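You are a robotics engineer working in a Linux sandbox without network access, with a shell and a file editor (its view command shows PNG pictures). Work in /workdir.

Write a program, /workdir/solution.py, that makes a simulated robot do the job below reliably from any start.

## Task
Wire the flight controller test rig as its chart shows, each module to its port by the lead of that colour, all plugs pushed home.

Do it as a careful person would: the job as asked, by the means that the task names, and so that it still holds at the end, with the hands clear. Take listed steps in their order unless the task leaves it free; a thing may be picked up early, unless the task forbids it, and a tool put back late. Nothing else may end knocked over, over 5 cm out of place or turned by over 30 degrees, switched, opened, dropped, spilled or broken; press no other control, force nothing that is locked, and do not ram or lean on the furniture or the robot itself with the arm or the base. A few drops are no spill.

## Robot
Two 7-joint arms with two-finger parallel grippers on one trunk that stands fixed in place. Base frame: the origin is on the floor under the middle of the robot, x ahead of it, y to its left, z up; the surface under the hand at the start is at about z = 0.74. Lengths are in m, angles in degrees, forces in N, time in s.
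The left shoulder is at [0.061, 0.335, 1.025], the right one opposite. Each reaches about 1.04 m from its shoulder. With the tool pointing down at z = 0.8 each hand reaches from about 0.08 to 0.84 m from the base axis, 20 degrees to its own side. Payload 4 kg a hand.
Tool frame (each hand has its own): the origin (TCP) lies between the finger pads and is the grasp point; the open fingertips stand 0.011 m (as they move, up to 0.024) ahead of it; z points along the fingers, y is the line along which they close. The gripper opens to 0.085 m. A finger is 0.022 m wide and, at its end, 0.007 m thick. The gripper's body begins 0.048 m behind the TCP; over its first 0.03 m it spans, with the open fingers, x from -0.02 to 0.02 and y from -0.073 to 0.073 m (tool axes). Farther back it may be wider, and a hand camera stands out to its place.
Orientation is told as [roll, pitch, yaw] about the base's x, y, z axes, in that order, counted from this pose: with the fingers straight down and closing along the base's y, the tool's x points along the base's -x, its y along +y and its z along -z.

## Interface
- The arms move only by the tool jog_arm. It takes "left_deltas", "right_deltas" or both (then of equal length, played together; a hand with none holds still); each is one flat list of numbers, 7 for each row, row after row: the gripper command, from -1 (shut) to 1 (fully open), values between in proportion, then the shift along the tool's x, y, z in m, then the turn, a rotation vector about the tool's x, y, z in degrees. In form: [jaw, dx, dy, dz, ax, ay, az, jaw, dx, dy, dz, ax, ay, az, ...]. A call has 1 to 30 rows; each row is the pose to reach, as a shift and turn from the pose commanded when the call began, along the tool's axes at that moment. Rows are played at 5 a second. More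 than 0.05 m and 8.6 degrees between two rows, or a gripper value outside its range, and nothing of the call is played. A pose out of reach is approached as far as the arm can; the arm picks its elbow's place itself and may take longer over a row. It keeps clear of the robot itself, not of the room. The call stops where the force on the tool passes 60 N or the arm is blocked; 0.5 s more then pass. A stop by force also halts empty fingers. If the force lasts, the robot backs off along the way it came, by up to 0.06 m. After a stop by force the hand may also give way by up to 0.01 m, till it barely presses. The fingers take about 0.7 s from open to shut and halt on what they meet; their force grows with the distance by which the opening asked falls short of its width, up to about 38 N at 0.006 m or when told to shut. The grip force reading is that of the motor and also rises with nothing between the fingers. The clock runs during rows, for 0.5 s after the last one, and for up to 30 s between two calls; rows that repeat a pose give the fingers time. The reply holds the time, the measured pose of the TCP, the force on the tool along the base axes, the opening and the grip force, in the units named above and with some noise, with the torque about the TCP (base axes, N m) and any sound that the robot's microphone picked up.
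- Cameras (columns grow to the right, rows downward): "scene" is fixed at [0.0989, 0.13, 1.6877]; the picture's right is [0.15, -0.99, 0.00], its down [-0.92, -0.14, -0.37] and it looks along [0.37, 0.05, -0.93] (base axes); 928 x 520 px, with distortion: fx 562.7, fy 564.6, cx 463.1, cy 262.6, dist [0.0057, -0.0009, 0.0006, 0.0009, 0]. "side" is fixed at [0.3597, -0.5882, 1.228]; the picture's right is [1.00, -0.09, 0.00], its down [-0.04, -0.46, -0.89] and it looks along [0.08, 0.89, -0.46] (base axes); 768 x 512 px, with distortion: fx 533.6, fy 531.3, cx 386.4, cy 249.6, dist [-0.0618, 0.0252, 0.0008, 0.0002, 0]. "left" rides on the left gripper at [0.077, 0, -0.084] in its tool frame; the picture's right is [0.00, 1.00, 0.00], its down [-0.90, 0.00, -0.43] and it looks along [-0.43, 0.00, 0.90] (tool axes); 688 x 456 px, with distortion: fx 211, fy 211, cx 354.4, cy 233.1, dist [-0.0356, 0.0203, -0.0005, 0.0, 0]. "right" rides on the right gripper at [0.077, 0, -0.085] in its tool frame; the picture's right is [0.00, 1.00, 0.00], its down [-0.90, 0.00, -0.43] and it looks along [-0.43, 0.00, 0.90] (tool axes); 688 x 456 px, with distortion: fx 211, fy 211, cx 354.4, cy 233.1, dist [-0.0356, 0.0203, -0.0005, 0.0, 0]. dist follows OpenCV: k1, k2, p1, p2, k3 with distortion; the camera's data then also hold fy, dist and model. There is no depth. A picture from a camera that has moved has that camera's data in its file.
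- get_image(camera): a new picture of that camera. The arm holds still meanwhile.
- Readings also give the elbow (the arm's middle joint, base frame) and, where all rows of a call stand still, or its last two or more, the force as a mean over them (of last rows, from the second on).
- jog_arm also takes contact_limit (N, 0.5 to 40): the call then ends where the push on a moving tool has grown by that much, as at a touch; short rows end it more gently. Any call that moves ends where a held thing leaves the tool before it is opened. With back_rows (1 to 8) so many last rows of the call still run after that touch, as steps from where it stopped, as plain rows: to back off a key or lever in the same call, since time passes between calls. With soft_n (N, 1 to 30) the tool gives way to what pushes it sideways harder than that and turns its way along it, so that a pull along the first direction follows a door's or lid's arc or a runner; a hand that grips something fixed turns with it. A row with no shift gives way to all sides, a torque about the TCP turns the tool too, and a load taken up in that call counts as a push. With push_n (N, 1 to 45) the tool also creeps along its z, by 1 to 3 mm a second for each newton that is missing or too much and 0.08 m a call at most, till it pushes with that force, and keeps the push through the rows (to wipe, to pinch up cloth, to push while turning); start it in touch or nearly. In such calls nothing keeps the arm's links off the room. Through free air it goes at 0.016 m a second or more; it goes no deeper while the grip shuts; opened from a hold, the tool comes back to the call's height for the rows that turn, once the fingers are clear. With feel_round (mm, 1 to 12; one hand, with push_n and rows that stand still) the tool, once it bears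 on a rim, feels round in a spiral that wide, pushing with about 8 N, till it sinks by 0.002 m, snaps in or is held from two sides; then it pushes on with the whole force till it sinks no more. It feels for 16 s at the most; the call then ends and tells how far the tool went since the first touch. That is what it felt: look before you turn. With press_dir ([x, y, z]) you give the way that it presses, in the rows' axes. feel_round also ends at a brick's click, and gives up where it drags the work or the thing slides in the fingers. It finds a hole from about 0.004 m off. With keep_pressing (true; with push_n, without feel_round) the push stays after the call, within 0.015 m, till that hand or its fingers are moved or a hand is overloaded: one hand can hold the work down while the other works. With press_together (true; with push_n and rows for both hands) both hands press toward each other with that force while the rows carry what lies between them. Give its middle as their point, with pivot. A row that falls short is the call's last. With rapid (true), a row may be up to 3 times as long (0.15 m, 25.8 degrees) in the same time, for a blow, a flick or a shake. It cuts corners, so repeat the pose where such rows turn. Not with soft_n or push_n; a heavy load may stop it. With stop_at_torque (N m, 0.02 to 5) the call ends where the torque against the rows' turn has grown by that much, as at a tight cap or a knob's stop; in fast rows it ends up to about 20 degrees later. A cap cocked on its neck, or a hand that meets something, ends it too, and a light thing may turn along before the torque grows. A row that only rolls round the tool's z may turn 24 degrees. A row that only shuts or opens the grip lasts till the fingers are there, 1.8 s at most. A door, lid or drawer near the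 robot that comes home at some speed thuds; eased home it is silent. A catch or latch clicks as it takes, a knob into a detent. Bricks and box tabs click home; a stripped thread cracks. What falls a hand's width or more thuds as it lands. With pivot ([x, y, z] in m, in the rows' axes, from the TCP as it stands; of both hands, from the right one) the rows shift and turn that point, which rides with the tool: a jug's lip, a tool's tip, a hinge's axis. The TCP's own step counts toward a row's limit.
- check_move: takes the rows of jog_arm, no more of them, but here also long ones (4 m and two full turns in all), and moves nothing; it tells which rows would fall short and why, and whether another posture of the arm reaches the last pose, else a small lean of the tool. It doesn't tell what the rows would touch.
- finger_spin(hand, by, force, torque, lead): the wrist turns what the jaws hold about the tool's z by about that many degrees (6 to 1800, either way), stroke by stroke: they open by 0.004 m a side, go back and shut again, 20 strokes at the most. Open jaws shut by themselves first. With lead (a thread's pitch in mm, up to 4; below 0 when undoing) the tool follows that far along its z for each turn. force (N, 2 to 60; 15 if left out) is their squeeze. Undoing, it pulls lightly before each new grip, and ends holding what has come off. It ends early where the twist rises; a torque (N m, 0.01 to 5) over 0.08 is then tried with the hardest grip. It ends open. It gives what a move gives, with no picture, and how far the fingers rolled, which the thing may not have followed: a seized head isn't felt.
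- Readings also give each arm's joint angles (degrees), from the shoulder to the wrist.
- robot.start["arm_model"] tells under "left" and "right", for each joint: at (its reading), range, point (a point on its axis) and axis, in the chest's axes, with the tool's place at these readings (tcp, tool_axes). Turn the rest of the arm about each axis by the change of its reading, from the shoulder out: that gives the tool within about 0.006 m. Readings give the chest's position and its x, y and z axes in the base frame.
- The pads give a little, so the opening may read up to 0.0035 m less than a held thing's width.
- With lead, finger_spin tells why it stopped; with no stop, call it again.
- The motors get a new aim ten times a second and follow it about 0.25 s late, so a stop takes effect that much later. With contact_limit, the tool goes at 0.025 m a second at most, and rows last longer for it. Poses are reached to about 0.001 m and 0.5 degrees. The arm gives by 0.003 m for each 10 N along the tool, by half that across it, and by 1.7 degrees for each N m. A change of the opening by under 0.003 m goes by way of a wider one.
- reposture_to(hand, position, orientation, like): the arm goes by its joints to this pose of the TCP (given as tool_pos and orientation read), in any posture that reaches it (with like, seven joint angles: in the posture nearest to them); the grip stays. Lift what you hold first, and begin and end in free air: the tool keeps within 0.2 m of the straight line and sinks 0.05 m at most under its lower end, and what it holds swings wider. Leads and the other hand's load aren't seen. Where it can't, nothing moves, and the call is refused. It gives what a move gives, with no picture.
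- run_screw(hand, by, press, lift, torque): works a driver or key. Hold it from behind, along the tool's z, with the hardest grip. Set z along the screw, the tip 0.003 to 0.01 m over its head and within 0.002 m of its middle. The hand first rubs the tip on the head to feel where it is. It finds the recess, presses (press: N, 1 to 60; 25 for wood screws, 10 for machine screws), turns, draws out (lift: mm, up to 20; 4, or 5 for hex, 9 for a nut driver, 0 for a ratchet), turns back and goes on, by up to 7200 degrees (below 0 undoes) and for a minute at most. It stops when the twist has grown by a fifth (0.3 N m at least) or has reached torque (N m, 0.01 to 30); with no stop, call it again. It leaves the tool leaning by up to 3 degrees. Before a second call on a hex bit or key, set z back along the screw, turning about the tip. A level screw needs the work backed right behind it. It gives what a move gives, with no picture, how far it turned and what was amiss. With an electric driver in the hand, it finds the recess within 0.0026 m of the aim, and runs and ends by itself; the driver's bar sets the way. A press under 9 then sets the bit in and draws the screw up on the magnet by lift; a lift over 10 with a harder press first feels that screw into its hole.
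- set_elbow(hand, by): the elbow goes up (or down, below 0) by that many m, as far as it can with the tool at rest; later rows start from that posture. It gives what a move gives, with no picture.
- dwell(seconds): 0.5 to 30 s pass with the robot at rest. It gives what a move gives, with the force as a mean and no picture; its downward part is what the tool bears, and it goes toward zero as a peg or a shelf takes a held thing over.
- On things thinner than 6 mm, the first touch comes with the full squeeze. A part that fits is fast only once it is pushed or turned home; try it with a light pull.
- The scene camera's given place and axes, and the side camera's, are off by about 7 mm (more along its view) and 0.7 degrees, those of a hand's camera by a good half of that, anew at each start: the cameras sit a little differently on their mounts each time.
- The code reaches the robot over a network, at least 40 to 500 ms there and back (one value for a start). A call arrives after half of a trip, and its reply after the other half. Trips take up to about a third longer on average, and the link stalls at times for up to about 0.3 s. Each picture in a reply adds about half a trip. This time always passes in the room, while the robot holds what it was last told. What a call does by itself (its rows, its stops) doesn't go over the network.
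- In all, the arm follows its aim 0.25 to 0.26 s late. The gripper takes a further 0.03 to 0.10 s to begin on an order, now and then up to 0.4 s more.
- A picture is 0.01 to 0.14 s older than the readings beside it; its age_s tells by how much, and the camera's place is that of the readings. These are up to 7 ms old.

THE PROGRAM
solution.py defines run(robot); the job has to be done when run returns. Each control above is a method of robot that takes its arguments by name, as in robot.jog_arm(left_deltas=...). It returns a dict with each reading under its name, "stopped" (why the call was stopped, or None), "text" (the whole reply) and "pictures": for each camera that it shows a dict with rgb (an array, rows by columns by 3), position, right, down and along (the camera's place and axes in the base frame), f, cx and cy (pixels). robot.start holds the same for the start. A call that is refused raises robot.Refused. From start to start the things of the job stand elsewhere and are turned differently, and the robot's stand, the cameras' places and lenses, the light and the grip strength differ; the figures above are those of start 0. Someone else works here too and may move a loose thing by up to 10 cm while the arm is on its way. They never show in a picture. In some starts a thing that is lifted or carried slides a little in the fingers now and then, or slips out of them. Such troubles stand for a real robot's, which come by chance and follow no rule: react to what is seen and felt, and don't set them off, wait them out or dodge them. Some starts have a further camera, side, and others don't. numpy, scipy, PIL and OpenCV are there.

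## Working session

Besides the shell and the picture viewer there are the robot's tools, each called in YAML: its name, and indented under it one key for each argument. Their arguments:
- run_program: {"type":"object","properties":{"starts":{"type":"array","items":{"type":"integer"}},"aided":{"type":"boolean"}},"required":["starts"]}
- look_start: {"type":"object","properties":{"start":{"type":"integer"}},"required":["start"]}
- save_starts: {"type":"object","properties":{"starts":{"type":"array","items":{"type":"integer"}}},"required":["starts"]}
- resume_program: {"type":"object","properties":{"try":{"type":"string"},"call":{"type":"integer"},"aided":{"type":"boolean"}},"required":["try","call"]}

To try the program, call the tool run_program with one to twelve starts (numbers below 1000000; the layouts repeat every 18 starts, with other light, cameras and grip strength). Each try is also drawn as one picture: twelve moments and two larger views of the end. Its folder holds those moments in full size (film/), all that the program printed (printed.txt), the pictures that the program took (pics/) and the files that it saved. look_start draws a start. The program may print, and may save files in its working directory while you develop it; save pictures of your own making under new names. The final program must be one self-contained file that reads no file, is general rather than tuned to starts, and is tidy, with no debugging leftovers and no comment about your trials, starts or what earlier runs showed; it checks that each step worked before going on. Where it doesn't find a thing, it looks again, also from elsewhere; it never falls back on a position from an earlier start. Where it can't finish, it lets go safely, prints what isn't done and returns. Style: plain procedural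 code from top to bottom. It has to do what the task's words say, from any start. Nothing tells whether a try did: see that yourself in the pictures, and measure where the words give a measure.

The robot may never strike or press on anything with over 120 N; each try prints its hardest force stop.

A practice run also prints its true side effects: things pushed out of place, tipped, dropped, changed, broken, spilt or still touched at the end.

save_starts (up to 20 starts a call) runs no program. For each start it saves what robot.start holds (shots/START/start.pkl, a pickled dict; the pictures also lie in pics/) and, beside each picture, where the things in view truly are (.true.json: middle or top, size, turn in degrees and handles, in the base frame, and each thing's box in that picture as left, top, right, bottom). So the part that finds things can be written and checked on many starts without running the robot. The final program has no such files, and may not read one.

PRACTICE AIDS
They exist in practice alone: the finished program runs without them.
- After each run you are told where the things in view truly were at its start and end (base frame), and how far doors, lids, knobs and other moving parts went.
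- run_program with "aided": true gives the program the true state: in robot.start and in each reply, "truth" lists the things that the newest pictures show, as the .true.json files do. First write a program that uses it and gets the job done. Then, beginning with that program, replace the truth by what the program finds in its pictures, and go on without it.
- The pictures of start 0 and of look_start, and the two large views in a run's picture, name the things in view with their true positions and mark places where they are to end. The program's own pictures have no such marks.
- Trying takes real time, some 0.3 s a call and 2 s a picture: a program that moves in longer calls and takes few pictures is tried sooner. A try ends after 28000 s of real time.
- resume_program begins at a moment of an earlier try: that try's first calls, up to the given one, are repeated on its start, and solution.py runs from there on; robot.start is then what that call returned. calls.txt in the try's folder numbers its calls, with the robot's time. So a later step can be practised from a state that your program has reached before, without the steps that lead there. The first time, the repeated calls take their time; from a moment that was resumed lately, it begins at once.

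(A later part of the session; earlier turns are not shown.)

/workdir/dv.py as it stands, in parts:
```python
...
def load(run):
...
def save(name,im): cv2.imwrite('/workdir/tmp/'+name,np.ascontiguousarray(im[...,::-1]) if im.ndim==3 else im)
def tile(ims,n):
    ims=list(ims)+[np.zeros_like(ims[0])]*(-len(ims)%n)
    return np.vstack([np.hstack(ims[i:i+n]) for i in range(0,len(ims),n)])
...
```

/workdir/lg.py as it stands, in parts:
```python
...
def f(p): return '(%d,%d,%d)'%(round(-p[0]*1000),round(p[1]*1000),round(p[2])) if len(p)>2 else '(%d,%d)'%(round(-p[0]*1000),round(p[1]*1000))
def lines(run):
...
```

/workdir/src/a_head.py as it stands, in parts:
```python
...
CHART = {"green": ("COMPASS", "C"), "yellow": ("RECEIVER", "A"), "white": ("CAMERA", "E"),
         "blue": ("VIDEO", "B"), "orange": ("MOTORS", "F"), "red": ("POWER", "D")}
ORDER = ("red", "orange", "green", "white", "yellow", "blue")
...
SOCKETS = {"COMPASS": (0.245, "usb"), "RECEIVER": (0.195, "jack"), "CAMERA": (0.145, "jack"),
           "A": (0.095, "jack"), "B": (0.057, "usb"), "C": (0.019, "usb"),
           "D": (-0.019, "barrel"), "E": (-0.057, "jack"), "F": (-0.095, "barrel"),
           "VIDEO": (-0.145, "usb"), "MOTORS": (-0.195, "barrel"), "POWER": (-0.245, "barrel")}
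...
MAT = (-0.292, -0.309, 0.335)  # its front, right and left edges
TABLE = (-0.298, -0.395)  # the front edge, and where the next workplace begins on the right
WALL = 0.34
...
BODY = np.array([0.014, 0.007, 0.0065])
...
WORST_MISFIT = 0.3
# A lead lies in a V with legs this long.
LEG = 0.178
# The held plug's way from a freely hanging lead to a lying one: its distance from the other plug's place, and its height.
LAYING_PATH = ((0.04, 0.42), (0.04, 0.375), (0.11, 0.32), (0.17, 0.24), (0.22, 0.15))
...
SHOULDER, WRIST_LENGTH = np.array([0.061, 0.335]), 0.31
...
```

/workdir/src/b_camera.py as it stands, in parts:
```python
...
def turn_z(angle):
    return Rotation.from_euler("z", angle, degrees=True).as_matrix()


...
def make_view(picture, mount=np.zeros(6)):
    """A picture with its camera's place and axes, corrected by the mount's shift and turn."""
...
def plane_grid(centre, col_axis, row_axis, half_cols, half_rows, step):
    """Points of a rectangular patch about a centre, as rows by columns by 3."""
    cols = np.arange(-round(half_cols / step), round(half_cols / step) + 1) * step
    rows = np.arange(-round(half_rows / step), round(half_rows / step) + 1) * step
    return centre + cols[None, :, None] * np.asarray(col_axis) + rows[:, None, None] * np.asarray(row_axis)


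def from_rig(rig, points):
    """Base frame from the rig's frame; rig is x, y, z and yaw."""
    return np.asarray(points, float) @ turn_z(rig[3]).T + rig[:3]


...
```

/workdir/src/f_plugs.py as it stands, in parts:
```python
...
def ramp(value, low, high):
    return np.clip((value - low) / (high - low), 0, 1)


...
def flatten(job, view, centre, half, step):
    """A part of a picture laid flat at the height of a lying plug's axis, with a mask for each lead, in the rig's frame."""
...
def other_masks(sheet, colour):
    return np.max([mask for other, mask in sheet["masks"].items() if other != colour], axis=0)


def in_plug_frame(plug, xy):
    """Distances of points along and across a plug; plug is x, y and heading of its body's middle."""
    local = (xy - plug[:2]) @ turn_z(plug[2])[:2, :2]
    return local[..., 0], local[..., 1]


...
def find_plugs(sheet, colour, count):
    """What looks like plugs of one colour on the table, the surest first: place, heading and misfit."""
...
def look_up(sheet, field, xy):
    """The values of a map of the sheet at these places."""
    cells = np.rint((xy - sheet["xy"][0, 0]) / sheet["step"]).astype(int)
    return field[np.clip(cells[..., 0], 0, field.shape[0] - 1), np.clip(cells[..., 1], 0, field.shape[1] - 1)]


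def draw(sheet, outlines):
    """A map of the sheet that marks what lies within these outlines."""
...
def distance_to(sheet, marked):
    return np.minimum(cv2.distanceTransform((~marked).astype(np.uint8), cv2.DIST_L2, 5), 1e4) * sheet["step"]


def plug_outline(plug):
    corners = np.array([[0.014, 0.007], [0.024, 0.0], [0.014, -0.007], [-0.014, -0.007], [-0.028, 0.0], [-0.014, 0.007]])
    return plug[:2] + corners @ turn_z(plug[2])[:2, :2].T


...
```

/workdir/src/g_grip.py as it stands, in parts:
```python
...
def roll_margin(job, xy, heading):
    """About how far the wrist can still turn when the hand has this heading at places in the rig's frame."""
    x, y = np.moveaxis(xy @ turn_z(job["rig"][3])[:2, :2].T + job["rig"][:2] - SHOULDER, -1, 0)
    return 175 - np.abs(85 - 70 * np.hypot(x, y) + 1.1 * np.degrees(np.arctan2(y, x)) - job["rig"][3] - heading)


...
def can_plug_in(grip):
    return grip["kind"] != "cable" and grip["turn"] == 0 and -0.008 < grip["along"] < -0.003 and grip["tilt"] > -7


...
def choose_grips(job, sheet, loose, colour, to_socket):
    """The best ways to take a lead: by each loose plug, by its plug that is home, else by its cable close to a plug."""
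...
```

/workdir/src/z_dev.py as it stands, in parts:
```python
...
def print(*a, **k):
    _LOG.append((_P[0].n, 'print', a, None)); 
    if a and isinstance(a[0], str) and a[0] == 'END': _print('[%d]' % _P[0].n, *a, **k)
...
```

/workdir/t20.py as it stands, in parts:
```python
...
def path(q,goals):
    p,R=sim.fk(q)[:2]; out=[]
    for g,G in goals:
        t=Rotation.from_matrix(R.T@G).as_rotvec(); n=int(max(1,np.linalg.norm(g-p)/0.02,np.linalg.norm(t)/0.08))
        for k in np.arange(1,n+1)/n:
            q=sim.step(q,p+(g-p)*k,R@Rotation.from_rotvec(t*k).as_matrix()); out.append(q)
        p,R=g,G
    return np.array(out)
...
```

run_program:
  starts: [0,6]
  aided: true

```text
start 0: the program ran to its end; ended at 561 s after 310 calls; force stops 0; side effects: none; picture: runs/015_start0/film.png
truly, at the start (base frame, m): green lead middle [0.319, 0.224, 0.742]; green plug middle [0.423, 0.238, 0.746], turned -94.0 degrees; green plug middle [0.421, 0.196, 0.746], turned -94.0 degrees; yellow lead middle [0.318, 0.0, 0.743]; yellow plug middle [0.404, 0.055, 0.746], turned -73.0 degrees; yellow plug middle [0.429, 0.023, 0.747], turned -72.0 degrees; white lead middle [0.371, 0.393, 0.742]; white plug middle [0.459, 0.457, 0.746], turned -65.0 degrees; white plug middle [0.477, 0.419, 0.746], turned -65.0 degrees; blue lead middle [0.337, -0.135, 0.742]; blue plug middle [0.416, -0.066, 0.746], turned -60.0 degrees; blue plug middle [0.437, -0.102, 0.746], turned -60.0 degrees; orange lead middle [0.311, 0.323, 0.742]; orange plug middle [0.418, 0.326, 0.746], turned -100.0 degrees; orange plug middle [0.41, 0.284, 0.746], turned -100.0 degrees; red lead middle [0.405, 0.012, 0.742]
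truly, at the end (base frame, m): green lead middle [0.344, 0.188, 0.742]; green plug middle [0.425, 0.238, 0.746], turned -82.0 degrees; green plug middle [0.455, 0.203, 0.746], turned -74.0 degrees; yellow lead middle [0.318, 0.0, 0.743]; yellow plug middle [0.404, 0.055, 0.746], turned -73.0 degrees; yellow plug middle [0.429, 0.023, 0.747], turned -72.0 degrees; white lead middle [0.284, 0.171, 0.748]; white plug middle [0.257, 0.289, 0.749], turned -155.0 degrees; white plug middle [0.336, 0.161, 0.751], turned -61.0 degrees; blue lead middle [0.317, -0.125, 0.742]; blue plug middle [0.415, -0.065, 0.746], turned -66.0 degrees; blue plug middle [0.419, -0.171, 0.746], turned -100.0 degrees; orange lead middle [0.311, 0.319, 0.742]; orange plug middle [0.418, 0.326, 0.746], turned -100.0 degrees; orange plug middle [0.41, 0.284, 0.746], turned -99.0 degrees; red lead middle [0.405, 0.012, 0.742]
[310] END
real time 824

start 6: the program ran to its end; ended at 575 s after 274 calls; force stops 0; side effects: none; picture: runs/015_start6/film.png
truly, at the start (base frame, m): green lead middle [0.445, 0.185, 0.742]; green plug middle [0.548, 0.206, 0.746], turned -90.0 degrees; green plug middle [0.548, 0.164, 0.746], turned -90.0 degrees; yellow lead middle [0.436, 0.006, 0.742]; yellow plug middle [0.544, 0.016, 0.746], turned -96.0 degrees; yellow plug middle [0.54, -0.026, 0.746], turned -96.0 degrees; white lead middle [0.397, 0.449, 0.742]; white plug middle [0.502, 0.419, 0.746], turned -120.0 degrees; white plug middle [0.481, 0.382, 0.746], turned -120.0 degrees; blue lead middle [0.396, -0.074, 0.742]; blue plug middle [0.501, -0.071, 0.746], turned -100.0 degrees; blue plug middle [0.494, -0.112, 0.746], turned -100.0 degrees; orange lead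 middle [0.439, 0.253, 0.742]; orange plug middle [0.532, 0.304, 0.746], turned -72.0 degrees; orange plug middle [0.544, 0.264, 0.746], turned -72.0 degrees; red lead middle [0.489, 0.089, 0.742]
truly, at the end (base frame, m): green lead middle [0.445, 0.187, 0.742]; green plug middle [0.548, 0.206, 0.746], turned -90.0 degrees; green plug middle [0.548, 0.164, 0.746], turned -93.0 degrees; yellow lead middle [0.436, 0.006, 0.742]; yellow plug middle [0.544, 0.016, 0.746], turned -96.0 degrees; yellow plug middle [0.54, -0.026, 0.746], turned -96.0 degrees; white lead middle [0.393, 0.2, 0.753]; white plug middle [0.406, 0.342, 0.746], turned -174.0 degrees; white plug middle [0.437, 0.156, 0.753], turned -98.0 degrees; blue lead middle [0.413, -0.136, 0.742]; blue plug middle [0.508, -0.075, 0.746], turned -68.0 degrees; blue plug middle [0.519, -0.167, 0.746], turned -92.0 degrees; orange lead middle [0.439, 0.253, 0.742]; orange plug middle [0.532, 0.304, 0.746], turned -72.0 degrees; orange plug middle [0.544, 0.264, 0.746], turned -72.0 degrees; red lead middle [0.489, 0.089, 0.742]
[274] END
real time 791
```

```bash
cd /workdir && cat > t36.py <<'E'
from dv import *
for run in sys.argv[1:]:
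    L=pickle.load(open(f'/workdir/runs/{run}/log.pkl','rb')); print('##',run)
    for n,name,a,e in L:
        if name=='print' and (a[0][:2]=='T ' or a[0] in('push','blocked','short','fell short')): print(n,*[str(x)[-60:] if isinstance(x,str) else x for x in a])
E
python3 t36.py 015_start0 015_start6 | cut -c1-230
```

```text
## 015_start0
32 T grab blue [-0.1102 -0.2562 30.9867  0.0387] True 0.0138 [([-132.0, -221.0, 6.0], -60.0, 90), ([-111.0, -257.0, 7.0], -59.0, 90)]
33 T topple 0 1
49 T grab blue [ -0.1284  -0.3288 -17.2534   0.049 ] True 0.0138 [([-132.0, -220.0, 6.0], -64.0, 90), ([-130.0, -329.0, 7.0], -108.0, 90)]
50 T topple 0 -1
66 T grab blue [ -0.1304  -0.3316 -16.7732   0.0517] True 0.0139 [([-132.0, -220.0, 6.0], -64.0, 90), ([-132.0, -333.0, 7.0], -108.0, 90)]
67 T topple 0 -1
83 T grab blue [ -0.1285  -0.329  -14.9879   0.0523] True 0.0139 [([-132.0, -220.0, 6.0], -64.0, 90), ([-130.0, -330.0, 7.0], -106.0, 90)]
84 T topple 0 1
100 T grab blue [ -0.1286  -0.3289 -16.2008   0.0488] True 0.0138 [([-133.0, -220.0, 6.0], -65.0, 90), ([-130.0, -329.0, 7.0], -107.0, 90)]
101 T topple 1 1
103 T leaned None [0.5, -0.8, 0.2] [38.5, 51.0, -1.0, 96.9, 110.7, -31.5, 39.8]
104 T opened None [-0.3, 0.2, -0.2] 0.0181
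121 T grab blue [ -0.1288  -0.3291 -12.8626   0.0518] True 0.0139 [([-133.0, -220.0, 6.0], -65.0, 90), ([-130.0, -330.0, 7.0], -104.0, 90)]
122 T topple 1 -1
124 T leaned None [0.2, -0.3, 0.2] [80.6, 82.2, 56.7, 30.1, 155.6, -95.7, -34.2]
125 T opened None [-0.5, 0.4, -0.6] 0.0181
141 T grab blue [ -0.1289  -0.3263 -14.3962   0.0516] True 0.0143 [([-133.0, -220.0, 6.0], -65.0, 90), ([-131.0, -327.0, 7.0], -106.0, 90)]
142 T topple 1 -1
144 T leaned None [-0.2, 0.8, 0.2] [80.1, 82.3, 56.6, 29.2, 155.4, -96.3, -34.1]
145 T opened None [-0.1, -0.1, 1.1] 0.0179
160 T grab blue [ -0.129   -0.3273 -14.7126   0.0507] True 0.0144 [([-133.0, -220.0, 6.0], -65.0, 90), ([-130.0, -328.0, 7.0], -106.0, 90)]
161 T topple 1 1
163 T leaned None [-0.4, -0.2, -0.9] [37.6, 51.1, -2.7, 97.0, 111.1, -30.0, 39.5]
164 T opened None [-0.4, -0.6, 0.4] 0.0181
180 T grab blue [ -0.1296  -0.3325 -13.1265   0.0519] True 0.0144 [([-133.0, -220.0, 6.0], -66.0, 90), ([-131.0, -333.0, 7.0], -104.0, 90)]
181 T topple 2 1
183 T leaned None [-0.9, 0.4, -0.6] [21.1, 57.0, -21.1, 98.9, 107.9, -25.5, 53.4]
184 T opened None [-1.0, 0.4, -0.1] 0.018
201 T grab blue [ -0.1291  -0.3318 -13.7572   0.0525] True 0.0139 [([-133.0, -220.0, 6.0], -66.0, 90), ([-130.0, -332.0, 7.0], -105.0, 90)]
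202 T topple 2 -1
204 T leaned None [-0.3, -0.3, -0.3] [72.4, 90.0, 72.1, 1.4, 143.4, -116.1, -40.0]
205 T opened None [-0.4, -0.5, -0.1] 0.018
221 T grab blue [-0.1274 -0.3238 -9.0758  0.0499] True 0.0139 [([-133.0, -220.0, 6.0], -66.0, 90), ([-129.0, -326.0, 7.0], -100.0, 90)]
233 T grab white [-0.0733  0.2623 25.0869  0.0409] True 0.014 [([-89.0, 302.0, 6.0], -65.0, 90), ([-71.0, 264.0, 7.0], -64.0, 91)]
234 T pressed [0. 0. 0.] ose now lies on the row's line, as far along as the tool got [-0.1, -0.3, 0.8]
235 T level [([-89.0, 302.0, 6.0], -65.0, 90), ([-71.0, 264.0, 7.0], -64.0, 91)]
256 T grab white [-0.2062 -0.     -2.2266  0.0453] True 0.0138 [([-254.0, 195.0, 11.0], -100.0, 93), ([-205.0, -0.0, 9.0], -93.0, 76)]
257 T pressed [-0.1 -0.2 -0.1] ose now lies on the row's line, as far along as the tool got [-0.4, -0.1, 0.6]
258 T level [([-254.0, 195.0, 11.0], -100.0, 93), ([-205.0, -0.0, 9.0], -93.0, 76)]
265 push E 0.0138 0.0116 []
270 push E 0.0138 0.0054 []
273 T plugged False
287 T grab white [-0.2092 -0.0017  2.0249  0.0419] True 0.014 [([-276.0, 144.0, 11.0], -97.0, 101), ([-208.0, -2.0, 10.0], -88.0, 74)]
288 T pressed [ 0.1 -0.1  0. ] ose now lies on the row's line, as far along as the tool got [-0.1, 0.4, 2.7]
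289 T level [([-276.0, 144.0, 11.0], -97.0, 101), ([-208.0, -2.0, 10.0], -88.0, 74)]
296 push E 0.014 0.0121 []
301 push E 0.014 0.005 []
304 T plugged False
## 015_start6
30 T grab blue [-0.1522 -0.2671 -9.1963  0.0308] True 0.0139 [([-146.0, -227.0, 7.0], -100.0, 90), ([-153.0, -268.0, 8.0], -100.0, 90)]
31 T topple 0 1
45 T grab blue [ -0.1269  -0.3251 -12.0373   0.0502] True 0.0138 [([-141.0, -230.0, 7.0], -75.0, 90), ([-127.0, -326.0, 8.0], -102.0, 90)]
46 T topple 0 -1
61 T grab blue [ -0.1289  -0.3279 -13.7844   0.0524] True 0.0142 [([-141.0, -230.0, 7.0], -73.0, 90), ([-130.0, -330.0, 8.0], -104.0, 90)]
62 T topple 0 -1
77 T grab blue [ -0.1284  -0.3294 -13.7035   0.0487] True 0.014 [([-141.0, -231.0, 7.0], -71.0, 90), ([-129.0, -331.0, 8.0], -104.0, 90)]
78 T topple 0 1
93 T grab blue [ -0.1274  -0.3268 -12.0282   0.0526] True 0.014 [([-140.0, -231.0, 7.0], -69.0, 90), ([-128.0, -329.0, 8.0], -103.0, 90)]
94 T topple 1 1
96 T leaned None [0.1, 0.4, -1.0] [37.2, 58.0, 8.1, 78.7, 118.1, -44.7, 30.3]
97 T opened None [0.0, 0.0, 0.8] 0.0181
113 T grab blue [ -0.1281  -0.3295 -12.7743   0.0502] True 0.0137 [([-140.0, -231.0, 7.0], -68.0, 90), ([-128.0, -332.0, 7.0], -104.0, 90)]
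114 T topple 1 -1
116 T leaned None [0.5, 0.0, 0.2] [62.3, 86.1, 58.6, 2.2, 150.5, -105.5, -33.8]
117 T opened None [-1.4, -0.9, 0.1] 0.0178
132 T grab blue [-0.1272 -0.3231 -3.2115  0.0508] True 0.0141 [([-140.0, -231.0, 7.0], -69.0, 90), ([-128.0, -325.0, 7.0], -95.0, 90)]
133 T topple 1 -1
135 T leaned None [-0.2, -0.4, -0.1] [62.3, 86.0, 58.7, 2.4, 150.3, -105.6, -33.7]
136 T opened None [0.8, 0.2, 0.0] 0.018
151 T grab blue [-0.1277 -0.3235 -3.911   0.0526] True 0.014 [([-139.0, -231.0, 7.0], -68.0, 90), ([-128.0, -325.0, 8.0], -95.0, 89)]
152 T topple 1 1
154 T leaned None [-0.9, -0.3, -0.5] [35.9, 57.7, 5.6, 78.9, 120.7, -43.4, 29.2]
155 T opened None [0.7, 0.1, -0.6] 0.018
171 T grab blue [ -0.1294  -0.3291 -11.5858   0.0517] True 0.014 [([-139.0, -231.0, 7.0], -67.0, 90), ([-130.0, -330.0, 8.0], -102.0, 90)]
172 T topple 2 1
174 T leaned None [-0.2, -0.3, -0.2] [28.9, 60.7, 0.7, 80.3, 111.1, -47.1, 42.1]
175 T opened None [-0.4, -0.1, 1.0] 0.0179
191 T grab blue [ -0.1287  -0.3321 -13.1776   0.05  ] True 0.0141 [([-139.0, -231.0, 7.0], -68.0, 90), ([-129.0, -334.0, 8.0], -104.0, 90)]
192 T topple 2 -1
194 T leaned None [0.1, 0.0, 0.0] [62.7, 85.4, 60.4, 3.8, 148.3, -105.0, -33.0]
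195 T opened None [-0.8, 0.4, -0.5] 0.0178
211 T grab blue [-0.1278 -0.3206 -0.7864  0.0529] True 0.0139 [([-139.0, -231.0, 7.0], -68.0, 90), ([-128.0, -323.0, 8.0], -92.0, 90)]
222 T grab white [ -0.1686   0.2273 -29.9533   0.0772] True 0.0143 [([-145.0, 263.0, 7.0], -120.0, 90), ([-166.0, 226.0, 8.0], -120.0, 90)]
223 T pressed [0. 0. 0.] ose now lies on the row's line, as far along as the tool got [0.6, 0.3, 1.9]
224 T level [([-145.0, 263.0, 7.0], -120.0, 90), ([-166.0, 226.0, 8.0], -120.0, 90)]
244 T grab white [ -0.2081   0.002  -10.1282   0.0449] True 0.0139 [([-232.0, 218.0, 7.0], -39.0, 90), ([-205.0, 2.0, 9.0], -100.0, 82)]
245 T pressed [-0.1 -0.2 -0.1] ose now lies on the row's line, as far along as the tool got [-0.6, 0.7, 0.4]
246 T level [([-232.0, 218.0, 7.0], -39.0, 90), ([-205.0, 2.0, 9.0], -100.0, 82)]
253 push E 0.0139 0.0116 []
258 push E 0.0139 0.0052 []
261 T plugged False
272 T grab white [ -0.2123   0.0009 -19.5557   0.1062] False None [([-241.0, 186.0, 7.0], -174.0, 90), ([-210.0, 0.0, 14.0], -98.0, 60)]
```

```bash
cd /workdir && python3 - <<'E'
from dv import *
L=pickle.load(open('/workdir/runs/015_start0/log.pkl','rb'))
for n,name,a,e in L:
    if name!='print' and n in (255,257,265,266): print(n,name,{k:(np.round(v,4).tolist() if k=='left_deltas' else v) for k,v in a.items()},'\n',e['text'][:700],'\n')
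E
python3 - <<'E'
import sys; sys.path.insert(0,'/workdir')
from dv import *
L,pics,rig,mount=load('015_start0')
ns=[105,107,126,128,146,148,185,187,206,208]
print([p['n'] for p in pics if 100<p['n']<215])
ims=[cv2.resize(p['rgb'][170:330,270:440],None,fx=2,fy=2,interpolation=cv2.INTER_CUBIC) for p in pics if p['n'] in ns]
save('m.png',tile(ims,4))
E
```

```text
255 jog_arm {'left_deltas': [-1.0, 0.0, 0.0, 0.0, 0.0, 0.0, 0.0]} 
 clock: 471.4
left_tool_pos: [0.3354, 0.1555, 0.7699]
left_orientation: [0.1, -6.6, -2.6]
left_ft_force: [-0.4, 0.6, 0.7]
left_mean force: [0.47, 0.01, 0.34]
left_moment: [-0.05, 0.01, 0.03]
left_grip_width: 0.0138
left_grasp_force: 37.8
left_joint angles: [77.1, 45.2, 60.3, 135.9, 104.0, -36.4, 44.8]
left_elbow: [0.1347, 0.034, 1.3157]
right_tool_pos: [0.347, -0.4688, 1.0996]
right_orientation: [-0.1, -0.1, 20.0]
right_ft_force: [0.9, 0.2, 1.0]
right_mean force: [0.03, 0.02, 0.03]
right_moment: [0.03, -0.01, -0.02]
right_grip_width: 0.0851
right_grasp_force: 0.1
right_joint angles: [-81.0, 46.7, -117.3, 94.5, 42.5, 106.1, 168.4]
right_elbow: [0.0917, -0.6324, 1.3177]
left joints allow a turn 

257 jog_arm {'left_deltas': [-1.0, 0.0002, -0.0, 0.0016, -0.0, -0.0, -0.0, -1.0, 0.0004, -0.0, 0.0032, -0.0, -0.0, -0.0, -1.0, 0.0006, -0.0, 0.0048, -0.0, -0.0, -0.0, -1.0, 0.0007, -0.0, 0.0064, -0.0, -0.0, -0.0, -1.0, 0.0009, -0.0, 0.0079, -0.0, -0.0, -0.0, -1.0, 0.0009, -0.0, 0.0079, -0.0, -0.0, -0.0], 'contact_limit': 10} 
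 clock: 472.9
left_tool_pos: [0.3353, 0.1553, 0.7698]
left_orientation: [0.0, -6.6, -2.6]
left_ft_force: [-0.4, -0.1, 0.6]
left_moment: [0.02, -0.02, 0.0]
left_grip_width: 0.0138
left_grasp_force: 37.7
left_joint angles: [77.0, 45.1, 60.1, 135.9, 104.1, -36.2, 44.8]
left_elbow: [0.1363, 0.0388, 1.3183]
right_tool_pos: [0.3469, -0.4688, 1.0996]
right_orientation: [-0.1, -0.1, 20.0]
right_ft_force: [-0.3, -0.7, -0.5]
right_moment: [-0.03, 0.04, -0.02]
right_grip_width: 0.0851
right_grasp_force: 0.0
right_joint angles: [-81.0, 46.7, -117.3, 94.5, 42.5, 106.1, 168.4]
right_elbow: [0.0917, -0.6324, 1.3177]
left joints allow a turn about the tool's z of: [200.0, -220.0]
chest position: [0.0, 0.0001 

265 jog_arm {'left_deltas': [-1.0, -0.0024, 0.0001, 0.0004, -0.0016, -0.0, -0.0134, -1.0, -0.0049, 0.0001, 0.0007, -0.0033, -0.0, -0.0268, -1.0, -0.0073, 0.0002, 0.0011, -0.0049, -0.0, -0.0403, -1.0, -0.0098, 0.0003, 0.0014, -0.0066, -0.0, -0.0537, -1.0, -0.0122, 0.0004, 0.0018, -0.0082, -0.0, -0.0671, -1.0, -0.0147, 0.0004, 0.0021, -0.0099, -0.0, -0.0805, -1.0, -0.0171, 0.0005, 0.0025, -0.0115, -0.0, -0.094, -1.0, -0.0196, 0.0006, 0.0028, -0.0132, -0.0, -0.1074, -1.0, -0.022, 0.0006, 0.0032, -0.0148, -0.0, -0.1208, -1.0, -0.0245, 0.0007, 0.0035, -0.0165, -0.0, -0.1342, -1.0, -0.0269, 0.0008, 0.0039, -0.0181, -0.0, -0.1477, -1.0, -0.0294, 0.0009, 0.0042, -0.0198, -0.0, -0.1611, -1.0, -0.0318, 0.0009, 0.0046, -0.0214, -0.0, -0.1745, -1.0, -0.0318, 0.0009, 0.0046, -0.0214, -0.0, -0.1745, -1.0, -0.0318, 0.0009, 0.0046, -0.0214, -0.0, -0.1745], 'contact_limit': 18} 
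 clock: 484.3
left_tool_pos: [0.5163, 0.0984, 0.8012]
left_orientation: [0.1, -6.4, 0.3]
left_ft_force: [-1.3, 1.3, 2.1]
left_moment: [0.0, 0.0, 0.04]
left_grip_width: 0.0138
left_grasp_force: 37.7
left_joint angles: [64.6, 55.4, 62.8, 99.4, 122.1, -56.3, 18.2]
left_elbow: [0.2169, 0.0176, 1.2585]
right_tool_pos: [0.3469, -0.4687, 1.0996]
right_orientation: [-0.1, -0.1, 20.0]
right_ft_force: [0.0, 0.3, 0.5]
right_moment: [-0.01, 0.01, 0.01]
right_grip_width: 0.0851
right_grasp_force: 0.1
right_joint angles: [-81.0, 46.7, -117.2, 94.5, 42.5, 106.1, 168.4]
right_elbow: [0.0917, -0.6324, 1.3177]
left joints allow a turn about the tool's z of: [200.0, -200.0]
chest position: [0.0, 0.0001, 1.0249] 

266 jog_arm {'left_deltas': [-1.0, 0.0078, -0.0002, 0.0011, 0.1378, -0.6003, 0.3214, -1.0, 0.0078, -0.0002, 0.0011, 0.1378, -0.6003, 0.3214]} 
 clock: 485.3
left_tool_pos: [0.5097, 0.0983, 0.798]
left_orientation: [-0.2, -7.4, -0.1]
left_ft_force: [-1.1, 0.1, -0.9]
left_moment: [-0.03, -0.03, -0.02]
left_grip_width: 0.0138
left_grasp_force: 37.8
left_joint angles: [65.7, 54.7, 62.4, 102.0, 120.8, -53.7, 20.1]
left_elbow: [0.2093, 0.018, 1.2638]
right_tool_pos: [0.347, -0.4688, 1.0996]
right_orientation: [-0.1, -0.1, 20.0]
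right_ft_force: [0.0, 0.8, -0.8]
right_moment: [0.0, 0.01, 0.01]
right_grip_width: 0.0851
right_grasp_force: 0.2
right_joint angles: [-81.0, 46.7, -117.3, 94.5, 42.5, 106.1, 168.4]
right_elbow: [0.0917, -0.6324, 1.3177]
left joints allow a turn about the tool's z of: [200.0, -200.0]
chest position: [0.0, 0.0001, 1. 

[105, 107, 112, 116, 121, 126, 128, 132, 136, 141, 146, 148, 152, 156, 160, 165, 167, 172, 176, 180, 185, 187, 192, 196, 201, 206, 208, 212]
```

View /workdir/tmp/m.png

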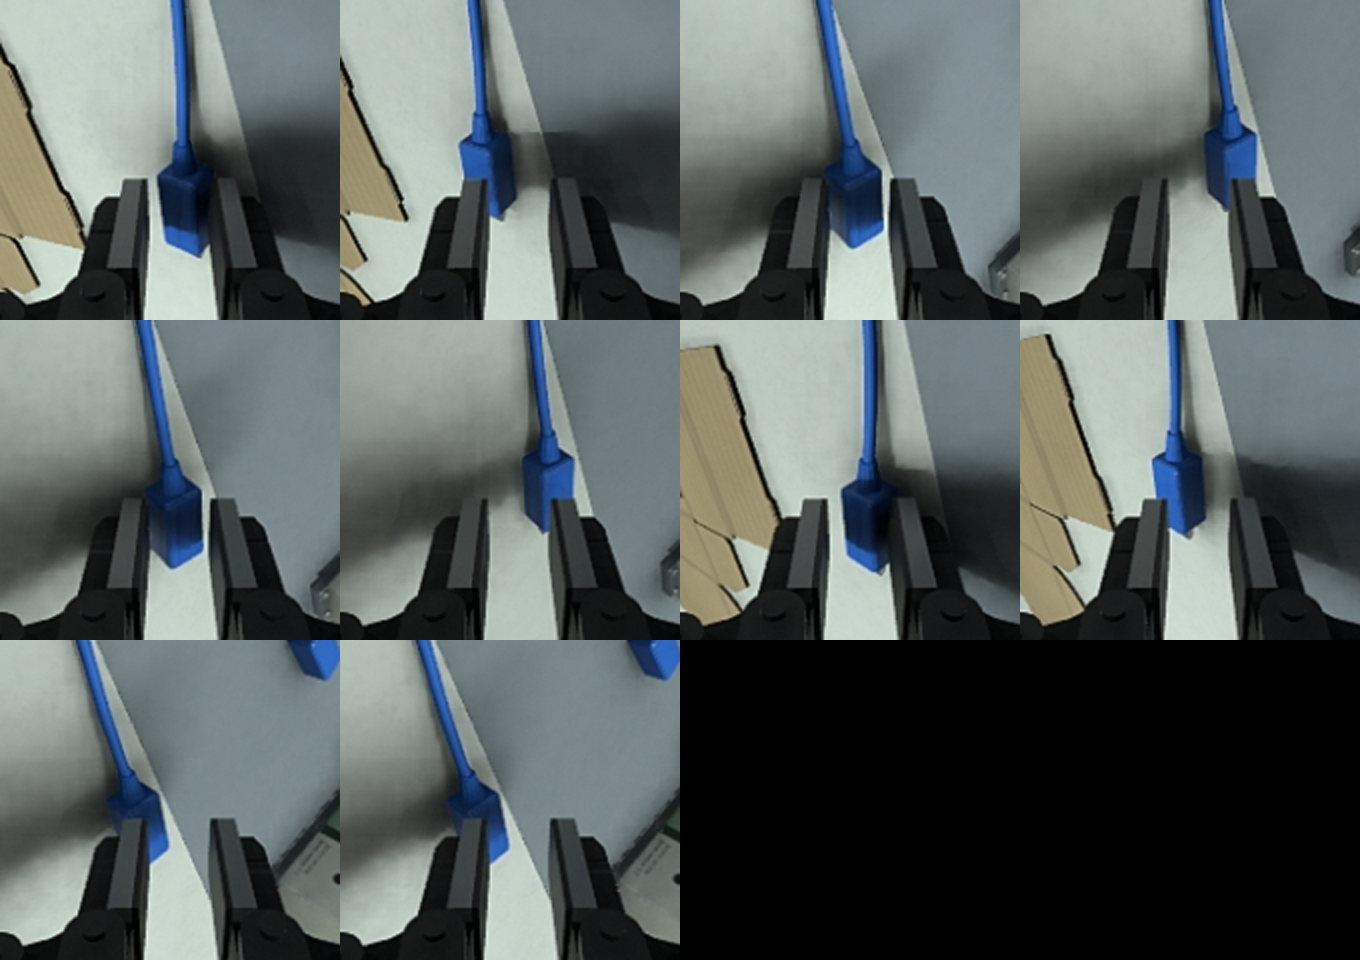

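```bash
cd /workdir && cat > src/h_plan.py <<'E'


# ---------------------------------------------------------------- planning the next move

def home_of(socket):
    return np.array([-BODY[0], SOCKETS[socket][0]])


def heading_of(direction):
    return np.degrees(np.arctan2(direction[..., 1], direction[..., 0]))


def distance(one, other):
    return np.linalg.norm(one - other, axis=-1)


def sockets_of(colour, side):
    """A lead's two sockets: for side 1 the left one first, for side -1 the right one."""
    return sorted(CHART[colour], key=lambda name: -side * SOCKETS[name][0])


def middle_of(sheet, colour, plug):
    return np.vstack([plug[:2], sheet["xy"][sheet["masks"][colour] > 0.5]]).mean(0)


def side_of(job, sheet, loose, colour, grip):
    """1 if a grip takes a lead's left end, -1 for its right one; and where the other end is.

    A lead has a lasting bend in its middle, and that stays on the robot's side only as long as the ends keep their sides."""
    home = [name for name in CHART[colour] if name in job["wired"] and name != grip.get("socket")]
    if home:
        return 1 if home[0] == sockets_of(colour, -1)[0] else -1, home_of(home[0])
    middle = middle_of(sheet, colour, grip["target"])
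    ends = [plug[:2] for plug in loose[colour]] + [home_of(name) for name in CHART[colour] if name in job["wired"]]
    ends.sort(key=lambda end: distance(end, grip["target"][:2]))
    chord = [*ends[0], heading_of(ends[1] - ends[0])] if len(ends) == 2 else grip["target"]
    bulge = -in_plug_frame(np.array(chord), middle)[1]
    if grip["kind"] == "socket":
        bulge -= 0.015 if grip["socket"] == sockets_of(colour, 1)[0] else -0.015
    side = 1 if bulge > 0 else -1
    return side, ends[1] if len(ends) == 2 else grip["target"][:2] - 0.02 * side * turn_z(grip["target"][2])[:2, 1]


def bend_of(one, other, side):
    """Where a lead's bend comes to lie between its end of this side and its other end."""
    span = side * (one - other)
    width = np.maximum(np.linalg.norm(span, axis=-1, keepdims=True), 1e-6)
    return (one + other) / 2 + span[..., ::-1] * [-1, 1] / width * np.sqrt(np.maximum(LEG ** 2 - width ** 2 / 4, 0))


def loop_outline(colour):
    """The part of the mat that a lead covers once both its plugs are home."""
    right, left = sorted(SOCKETS[name][0] for name in CHART[colour])
    depth, middle = bend_of(*map(home_of, sockets_of(colour, 1)), 1)
    return [(0, left), (-0.06, left), (depth, middle + 0.015), (depth, middle - 0.015), (-0.06, right), (0, right)]


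def along_line(sheet, field, start, end):
    """A map's values at points spread along straight lines."""
    return look_up(sheet, field, start[..., None, :] + (end - start)[..., None, :] * np.linspace(0.1, 1, 9)[:, None])


def cost_maps(job, sheet, loose, colour, reserved):
    """What it costs at each place to have a lead's plug lie, land, stay or be dragged, its cable lie, and its bend sweep by.

    The loops of the reserved leads are still to be laid and must not come to lie over this lead."""
    x, y = np.moveaxis(sheet["xy"], -1, 0)
    others = [other for other in CHART if other != colour and not set(CHART[other]) <= job["wired"]]
    any_cable = distance_to(sheet, other_masks(sheet, colour) > 0.4)
    loose_cable = distance_to(sheet, cv2.GaussianBlur(sum((sheet["masks"][other] for other in others), 0 * x), (0, 0), 1.5) > 0.3)
    loose_plug = distance_to(sheet, draw(sheet, [plug_outline(plug) for other in others for plug in loose[other]]))
    loops = draw(sheet, [loop_outline(other) for other in reserved])
    from_loops = distance_to(sheet, loops) - distance_to(sheet, ~loops)
    span = distance(from_rig(job["rig"], np.dstack([x, y, 0 * x]))[..., :2], SHOULDER)
    right_end = MAT[1] if colour == "white" else TABLE[1]
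    crowded = 5 * ramp(-any_cable, -0.028, -0.008) ** 2 + 8 * ramp(-loose_plug, -0.04, -0.015) ** 2
    awkward = (5 * ramp(x, -0.08, -0.03) + 6 * ramp(y, 0.24, 0.28) + 18 * ramp(-x, 0.235, 0.285)
               + 10 * ramp(right_end - y, -0.045, -0.01) + 10 * ramp(-span, -0.28, -0.22) + 10 * ramp(span, 0.69, 0.76))
    return {"lie": crowded + awkward, "land": cv2.GaussianBlur(crowded + awkward, (0, 0), 0.012 / sheet["step"]),
            "stay": 15 * ramp(-from_loops, -0.04, -0.02) + 4 * ramp(-from_loops, -0.09, -0.04) + 60 * np.maximum(-from_loops, 0),
            "drag": 12 * ramp(-loose_cable, -0.03, -0.01) + 2 * ramp(-any_cable, -0.02, -0.005),
            "sweep": 6 * ramp(-loose_plug, -0.03, -0.005) + 6 * ramp(-loose_cable, -0.015, -0.005),
            "cable": ((30 if reserved else 12) * ramp(-loose_plug, -0.025, -0.005) + 4 * ramp(-loose_cable, -0.015, -0.005)
                      + 3 * (from_loops < 0) + 10 * ramp(y, WALL - 0.02, WALL + 0.02) + 10 * ramp(x, -0.03, 0.0)
                      + 3 * ramp(right_end - y, 0.0, 0.03))}


def lying_cost(sheet, maps, held, other, side):
    """The cost of a lead's cable when its held plug ends at one place and its other plug lies at another."""
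    bend = bend_of(held, other, side)
    cable = sum(along_line(sheet, maps["cable"], end, bend).mean(-1) for end in (held, other))
    return cable + 20 * ramp(side * (other - held)[..., 1], -0.045, -0.015)


def sweeping_cost(sheet, maps, bend, end, last_bend):
    """The cost of what a lead's bend and the leg to this end sweep over on their way to the bend's last place."""
    return np.maximum(*(along_line(sheet, maps["sweep"], start, last_bend).max(-1) for start in (bend, (bend + end) / 2)))


def carry(sheet, maps, held, other, side, targets):
    """Where a lead's other plug ends, and what it costs, if the held one is carried low to each of the targets."""
    apart = distance(targets, other)
    dragged = np.maximum(apart - TAUT, 0)
    after = other + (targets - other) * (dragged / np.maximum(apart, 1e-6))[..., None]
    drag = along_line(sheet, maps["drag"], other, after).max(-1) * ramp(dragged, 0, 0.03) + 8 * dragged
    stirred = (look_up(sheet, maps["lie"], after) + 0.5) * ramp(apart, 0.1, TAUT) * (1 + ramp(dragged, 0, 0.05))
    pushed = 15 * np.maximum(bend_of(held, other, side)[..., 0] - bend_of(targets, after, side)[..., 0] - 0.03, 0)
    return after, 1 + lying_cost(sheet, maps, targets, after, side) + drag + stirred + pushed + distance(targets, held)


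def free_spots(sheet, maps, held):
    """The places to which a plug can be taken from where it is, and what it costs to have it lie there."""
    spots = plane_grid(np.array([-0.165, -0.06]), [0, 1], [1, 0], 0.31, 0.09, 0.01).reshape(-1, 2)
    cost = look_up(sheet, maps["lie"], spots) + 100 * (distance(spots, held) < 0.04)
    kept = cost <= max(8, np.median(cost))
    return spots[kept], cost[kept]


def lying_pose(spot, other, side):
    """A spot with the heading in which a lead's plug lies at ease there."""
    return np.array([*spot, np.clip(heading_of(0.85 * spot + 0.15 * other - bend_of(spot, other, side)), -90, 90)])


def refuge(sheet, maps, held, other, side):
    """The best spot for a held plug that leaves its lead's other plug where it is, and the cost of that."""
    spots, cost = free_spots(sheet, maps, held)
    cost = cost + carry(sheet, maps, held, other, side, spots)[1] + 1000 * (distance(spots, other) > 0.26)
    return lying_pose(spots[cost.argmin()], other, side), cost.min()


def plan_clearing(sheet, maps, held, other, side):
    """The first of at most two low carries that take both plugs of a lead out of the reserved loops."""
    def in_the_way(one, two):
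        return look_up(sheet, maps["stay"], one) + look_up(sheet, maps["stay"], two) + 12 * distance(one, two)

    spots, lie = free_spots(sheet, maps, held)
    after, first = carry(sheet, maps, held, other, side, spots)
    cost = first + lie + in_the_way(spots, after)
    kept = np.argsort(cost)[:150]
    last, second = carry(sheet, maps, after[kept, None], spots[kept, None], -side, spots)
    cost[kept] = np.minimum(cost[kept], (first + lie)[kept] + (second + lie + in_the_way(spots, last)).min(1))
    best = cost.argmin()
    return {"spot": lying_pose(spots[best], after[best], side), "cost": cost[best] - in_the_way(held, other)}


def plan_wiring(job, sheet, maps, colour, held, other, side):
    """The ways to put a free lead's first plug in: a low carry, at once or after a step towards the socket, or a lift-out.

    A lift-out leaves a kink behind the held plug, so it is only made on the way into the socket."""
    socket, next_socket = sockets_of(colour, side)
    home, next_home = home_of(socket), home_of(next_socket)
    last_bend = bend_of(home, next_home, side)
    snarled = sweeping_cost(sheet, maps, bend_of(held, other, side), other, last_bend) + 10 * (distance(held, other) < 0.03)
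    spots, lie = free_spots(sheet, maps, held)
    after, first = carry(sheet, maps, held, other, side, spots)
    staged = first + lie + carry(sheet, maps, after, spots, -side, next_home)[1] + 3 + distance(spots, home) / 0.03
    heading, apart = heading_of(spots - [-0.06, home[1]]), distance(spots, home)
    landed = (look_up(sheet, maps["land"], spots) + lying_cost(sheet, maps, home, spots, side)
              + sweeping_cost(sheet, maps, bend_of(home, spots, side), spots, last_bend)
              + 4 * ramp(-apart, -0.19, -0.13) + 1000 * (apart > 0.26) + 8 * ramp(side * (spots - home)[:, 1], -0.11, 0.0)
              + 3 * ramp(np.abs(heading), 115, 160) + 4 * ramp(-roll_margin(job, spots, heading), -45, -20))
    step, landing, spot = staged.argmin(), spots[landed.argmin()], refuge(sheet, maps, held, other, side)[0]
    return [{"spot": lying_pose(spots[step], after[step], side), "cost": staged[step] + snarled},
            {"socket": socket, "spot": spot, "cost": carry(sheet, maps, held, other, side, home)[1] + snarled},
            {"socket": socket, "spot": spot, "landing": landing, "late_spot": refuge(sheet, maps, home, landing, side)[0],
             "cost": landed.min() + (12 if SOCKETS[socket][1] == "usb" else 7)}]


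def plan_moves(job, sheet, loose, colour, reserved):
    """The moves that can be made with a lead: into a socket, or out of the way if loops are reserved.

    Each names a spot at which the held plug is laid down if it does not go in."""
    maps, moves = cost_maps(job, sheet, loose, colour, reserved), []
    for grip in choose_grips(job, sheet, loose, colour, not reserved):
        held, (side, other) = grip["target"][:2], side_of(job, sheet, loose, colour, grip)
        socket, next_socket = sockets_of(colour, side)
        spot, cost = refuge(sheet, maps, held, other, side)
        if reserved:
            plans = [plan_clearing(sheet, maps, held, other, side)]
        elif not can_plug_in(grip):
            plans = [{"spot": spot, "cost": cost + 5}]
        elif grip["kind"] == "socket":
            plans = plan_wiring(job, sheet, maps, colour, held, other, side)[-1:]
            plans[0]["cost"] = 0.0
        elif next_socket in job["wired"]:
            plans = [{"socket": socket, "spot": spot, "cost": 0.0}]
        else:
            plans = plan_wiring(job, sheet, maps, colour, held, other, side)
        moves += [{"colour": colour, "grip": grip, "socket": None, "landing": None, **plan, "cost": float(plan["cost"] + grip["cost"])}
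                  for plan in plans]
    return moves


def choose_move(job, sheet, loose, open_leads):
    """The next move: loose leads are taken out from where the first open lead's loop will lie, then that lead is plugged in."""
    room = distance_to(sheet, draw(sheet, [loop_outline(open_leads[0])]))
    moves = [move for rank, other in enumerate(open_leads)
             if rank and job["moved"].count(other) < 5 and not job["wired"] & set(CHART[other])
             and any(look_up(sheet, room, plug[:2]) < 0.025 for plug in loose[other])
             for move in plan_moves(job, sheet, loose, other, open_leads[:rank]) if move["cost"] < -1]
    return min(moves or plan_moves(job, sheet, loose, open_leads[0], []), key=lambda move: move["cost"], default=None)
E
python3 - <<'E'
import re
p='/workdir/src/a_head.py'; s=open(p).read()
s=s.replace("""# A lead lies in a V with legs this long.
LEG = 0.178
""","""# A lead lies in a V with legs this long, and drags one plug along once the other is this far from it.
LEG, TAUT = 0.178, 0.29
""")
open(p,'w').write(s)
E
cat > t37.py <<'E'
from dv import *
from lg import f
def d(m): return f"{m['colour'][0].upper()}{'' if m['grip']['kind']=='plug' else '-'+m['grip']['kind']}{f(m['grip']['target'][:3])}>{m['socket'] or f(m['spot'])}"+('' if m['landing'] is None else '/'+f(m['landing']))+f" c{m['cost']:.0f}"
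if __name__=='__main__':
  for run in sys.argv[1:]:
    L,pics,rig,mount=load(run)
    st={n:kw for n,name,kw,e in L if name=='print' and kw[0]=='state'}
    print(run)
    for p in [p for p in pics if p['n'] in st]:
        job={'rig':rig,'mount':mount,'wired':set(st[p['n']][1]),'failed':[],'moved':[]}; v=make_view(p,mount)
        op=[c for c in ORDER if not set(CHART[c])<=job['wired']]
        if not op or job['wired']&set(CHART[op[0]]): continue
        sheet=flatten(job,v,(-0.16,-0.03),(0.16,0.38),0.001); loose={c:find_plugs(sheet,c,len(set(nm)-job['wired'])) for c,nm in CHART.items()}
        t=time.time(); m=choose_move(job,sheet,loose,op); t=time.time()-t
        if not m: print(' ',p['n'],'none'); continue
        print(' ',p['n'],d(m),round(t,1), '' if m['colour']!=op[0] else [round(x['cost']) for x in plan_moves(job,sheet,loose,op[0],[])])
E
python3 t37.py 012_start0 012_start1 012_start2 012_start5 012_start8 012_start10
```

```text
012_start0
  21 Y(121,-134,18)>(235,-230,-54) c-31 1.3 
  31 Y(149,-98,-1)>(235,-50,22) c-14 1.7 
  42 R(36,-126,-5)>D c2 0.3 [11, 2, 8, 9, 8, 9]
  74 O(138,128,-10)>MOTORS/(105,-20) c7 0.3 [28, 60, 7, 36, 47, 11]
  84 O(133,132,-38)>MOTORS/(105,-20) c7 0.3 [24, 15, 7, 39, 43, 11]
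  125 W(73,263,25)>(205,150,-61) c-9 0.8 
  136 G(127,40,-4)>C c5 0.3 [12, 5, 12, 14, 6, 12]
  167 W(215,150,-65)>E/(95,130) c7 0.2 [13, 16, 7]
  178 W(107,254,61)>CAMERA c1 0.3 [8, 1, 7, 11, 13, 7]
  210 Y(232,-47,23)>RECEIVER c6 0.3 [16, 24, 8, 11, 6, 8]
  242 B(131,-220,30)>(85,10,33) c9 0.3 [9, 13, 13, 15, 33, 13]
  252 B(100,-246,-49)>VIDEO c1 0.3 [10, 11, 13, 8, 1, 13]
012_start1
  21 B(48,-232,18)>(125,-310,-44) c-37 2.6 
  32 Y(101,-151,-8)>(235,-320,-68) c-36 2.6 
  43 Y(102,-151,-9)>(235,-300,-68) c-37 0.9 
  53 Y(96,-112,4)>(195,-250,-28) c-21 1.2 
  64 R(42,-65,5)>POWER c4 0.3 [10, 4, 7, 10, 10, 7]
  96 O(49,189,15)>MOTORS/(135,-40) c7 0.3 [27, 29, 7, 52, 54, 8]
  107 O(122,101,41)>F c2 0.3 [16, 37, 7, 9, 2, 8]
  136 G(91,58,-6)>COMPASS c15 0.3 [23, 17, 18, 24, 15, 18]
  168 W-cable(229,110,13)>(85,170,-49) c31 0.4 [31]
  184 W-cable(224,114,12)>(115,40,22) c21 0.4 [21]
  200 W-cable(208,114,12)>(125,50,15) c19 0.4 [19]
  211 B(87,10,54)>(105,-250,-9) c-22 1.5 
  226 W-cable(209,114,12)>(125,50,15) c19 0.2 [19]
  242 W-cable(215,113,12)>(125,50,15) c19 0.3 [19]
  244 W-cable(209,114,13)>(125,50,14) c19 0.2 [19]
  246 W-cable(209,114,12)>(125,50,15) c19 0.4 [19]
012_start2
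  21 B(52,-189,-5)>(85,-350,-36) c-35 2.2 
  32 Y(153,-182,-16)>(195,-290,-38) c-32 3.0 
  43 Y(174,-244,-15)>(215,-340,-49) c-15 1.0 
  54 Y(142,-122,21)>(205,-250,10) c-18 1.2 
  65 R(87,-74,13)>POWER c2 0.4 [8, 2, 7, 14, 13, 7]
  97 O(127,124,3)>MOTORS/(125,-40) c8 0.3 [18, 43, 8, 31, 41, 8]
  107 O(83,-161,-41)>MOTORS/(125,-40) c8 0.3 [21, 42, 8, 15, 8, 8]
  135 W(52,267,9)>(235,140,-80) c-7 1.2 
  146 G(102,56,27)>COMPASS c2 0.6 [10, 2, 12, 9, 7, 12]
  177 W(234,139,-85)>E/(95,130) c7 0.4 [16, 13, 7]
  207 Y(202,-247,-1)>RECEIVER/(125,-40) c8 0.3 [32, 34, 8, 39, 48, 11]
  217 Y(173,-114,-94)>A c5 0.3 [12, 5, 11, 13, 25, 8]
  246 B(130,-261,-48)>(85,-160,-16) c15 0.4 [15, 17]
  257 B(153,-258,-74)>VIDEO c1 0.3 [9, 4, 13, 8, 1, 13]
012_start5
  21 Y(62,-138,-15)>(235,0,76) c-37 1.3 
  32 Y(73,-188,-38)>(235,-40,-27) c-20 1.3 
  43 R(81,-29,11)>D/(85,-230) c8 0.3 [15, 10, 10, 17, 26, 8]
  75 O(133,49,-9)>MOTORS/(105,-20) c18 0.3 [44, 57, 19, 37, 34, 18]
  107 W(74,264,24)>(235,-30,-68) c-13 0.6 
  118 G(55,59,-10)>COMPASS c7 0.3 [13, 7, 13, 15, 7, 14]
  147 Y(131,21,114)>(105,-140,33) c-13 1.3 
  157 Y(132,20,75)>(225,-170,15) c-15 1.2 
  168 W(118,261,46)>CAMERA c2 0.3 [8, 2, 10, 10, 12, 7]
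  200 Y(249,-123,-93)>RECEIVER c4 0.2 [11, 4, 10]
  215 Y(249,-125,-91)>RECEIVER/(75,0) c10 0.2 [17, 30, 10]
  229 Y(248,-125,-91)>RECEIVER c4 0.2 [11, 4, 10]
  231 Y(248,-125,-91)>RECEIVER c4 0.2 [11, 4, 10]
  233 Y(248,-125,-91)>RECEIVER c4 0.2 [11, 4, 10]
012_start8
  21 B(77,-257,-23)>(125,-330,-45) c-35 2.6 
  32 Y(125,-168,-27)>(205,-330,-56) c-36 2.1 
  42 Y(106,-130,-26)>(235,0,59) c-36 1.2 
  53 Y(128,-169,-10)>(235,-50,-7) c-19 1.2 
  63 R(46,72,2)>D/(135,-180) c7 0.3 [44, 52, 7, 25, 21, 7]
  101 O(86,125,4)>MOTORS/(145,-50) c8 0.3 [30, 29, 8, 36, 50, 8]
  142 G-cable(165,53,-34)>(135,80,1) c19 1.0 [32, 25, 25, 33, 44, 24, 19]
  173 W(106,250,-1)>E/(95,130) c7 0.2 [11, 15, 7]
  183 W(108,257,62)>CAMERA c2 0.3 [8, 2, 7, 11, 13, 7]
  210 Y(238,-1,-1)>RECEIVER c5 0.2 [12, 25, 8, 10, 5, 8]
  239 B(155,-279,39)>(85,10,38) c10 0.3 [10, 15, 13, 19, 34, 13]
  249 B(119,-298,-74)>VIDEO c1 0.3 [11, 15, 13, 9, 1, 13]
012_start10
  21 Y(106,-146,-5)>(115,-350,-34) c-36 2.2 
  32 Y(105,-146,-5)>(225,-310,-60) c-35 2.1 
  43 Y(105,-146,-5)>(235,-270,-63) c-36 1.0 
  54 Y(113,-106,-2)>(235,-220,7) c-19 1.0 
  65 R(152,-66,5)>POWER c2 0.3 [8, 2, 7, 9, 13, 7]
  94 O(127,168,-1)>F/(105,-260) c8 0.2 [17, 50, 10, 47, 46, 8]
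  105 O(83,-140,-37)>MOTORS/(115,-30) c7 0.5 [17, 12, 7, 15, 9, 8]
  136 W(80,234,-5)>(165,-40,-60) c-22 0.8 
  152 G-cable(122,-57,74)>(195,40,75) c36 0.3 [36]
  167 G(121,-39,-120)>COMPASS c6 0.4 [14, 6, 12]
  177 Y(85,228,38)>(165,-10,-38) c-20 1.1 
  193 G(121,-40,-121)>COMPASS c20 0.2 [22, 20, 25]
  209 G-cable(145,-67,58)>(185,50,72) c24 0.6 [24]
  220 B(85,59,38)>(195,-170,60) c-20 1.5 
  236 G-cable(122,-59,76)>(215,-60,-80) c32 0.4 [32]
  251 G-cable(120,-57,76)>(185,60,74) c35 0.3 [35]
  253 G-cable(134,-53,49)>(185,60,74) c34 0.4 [34]
  255 G-cable(120,-57,76)>(185,60,74) c35 0.4 [35]
```

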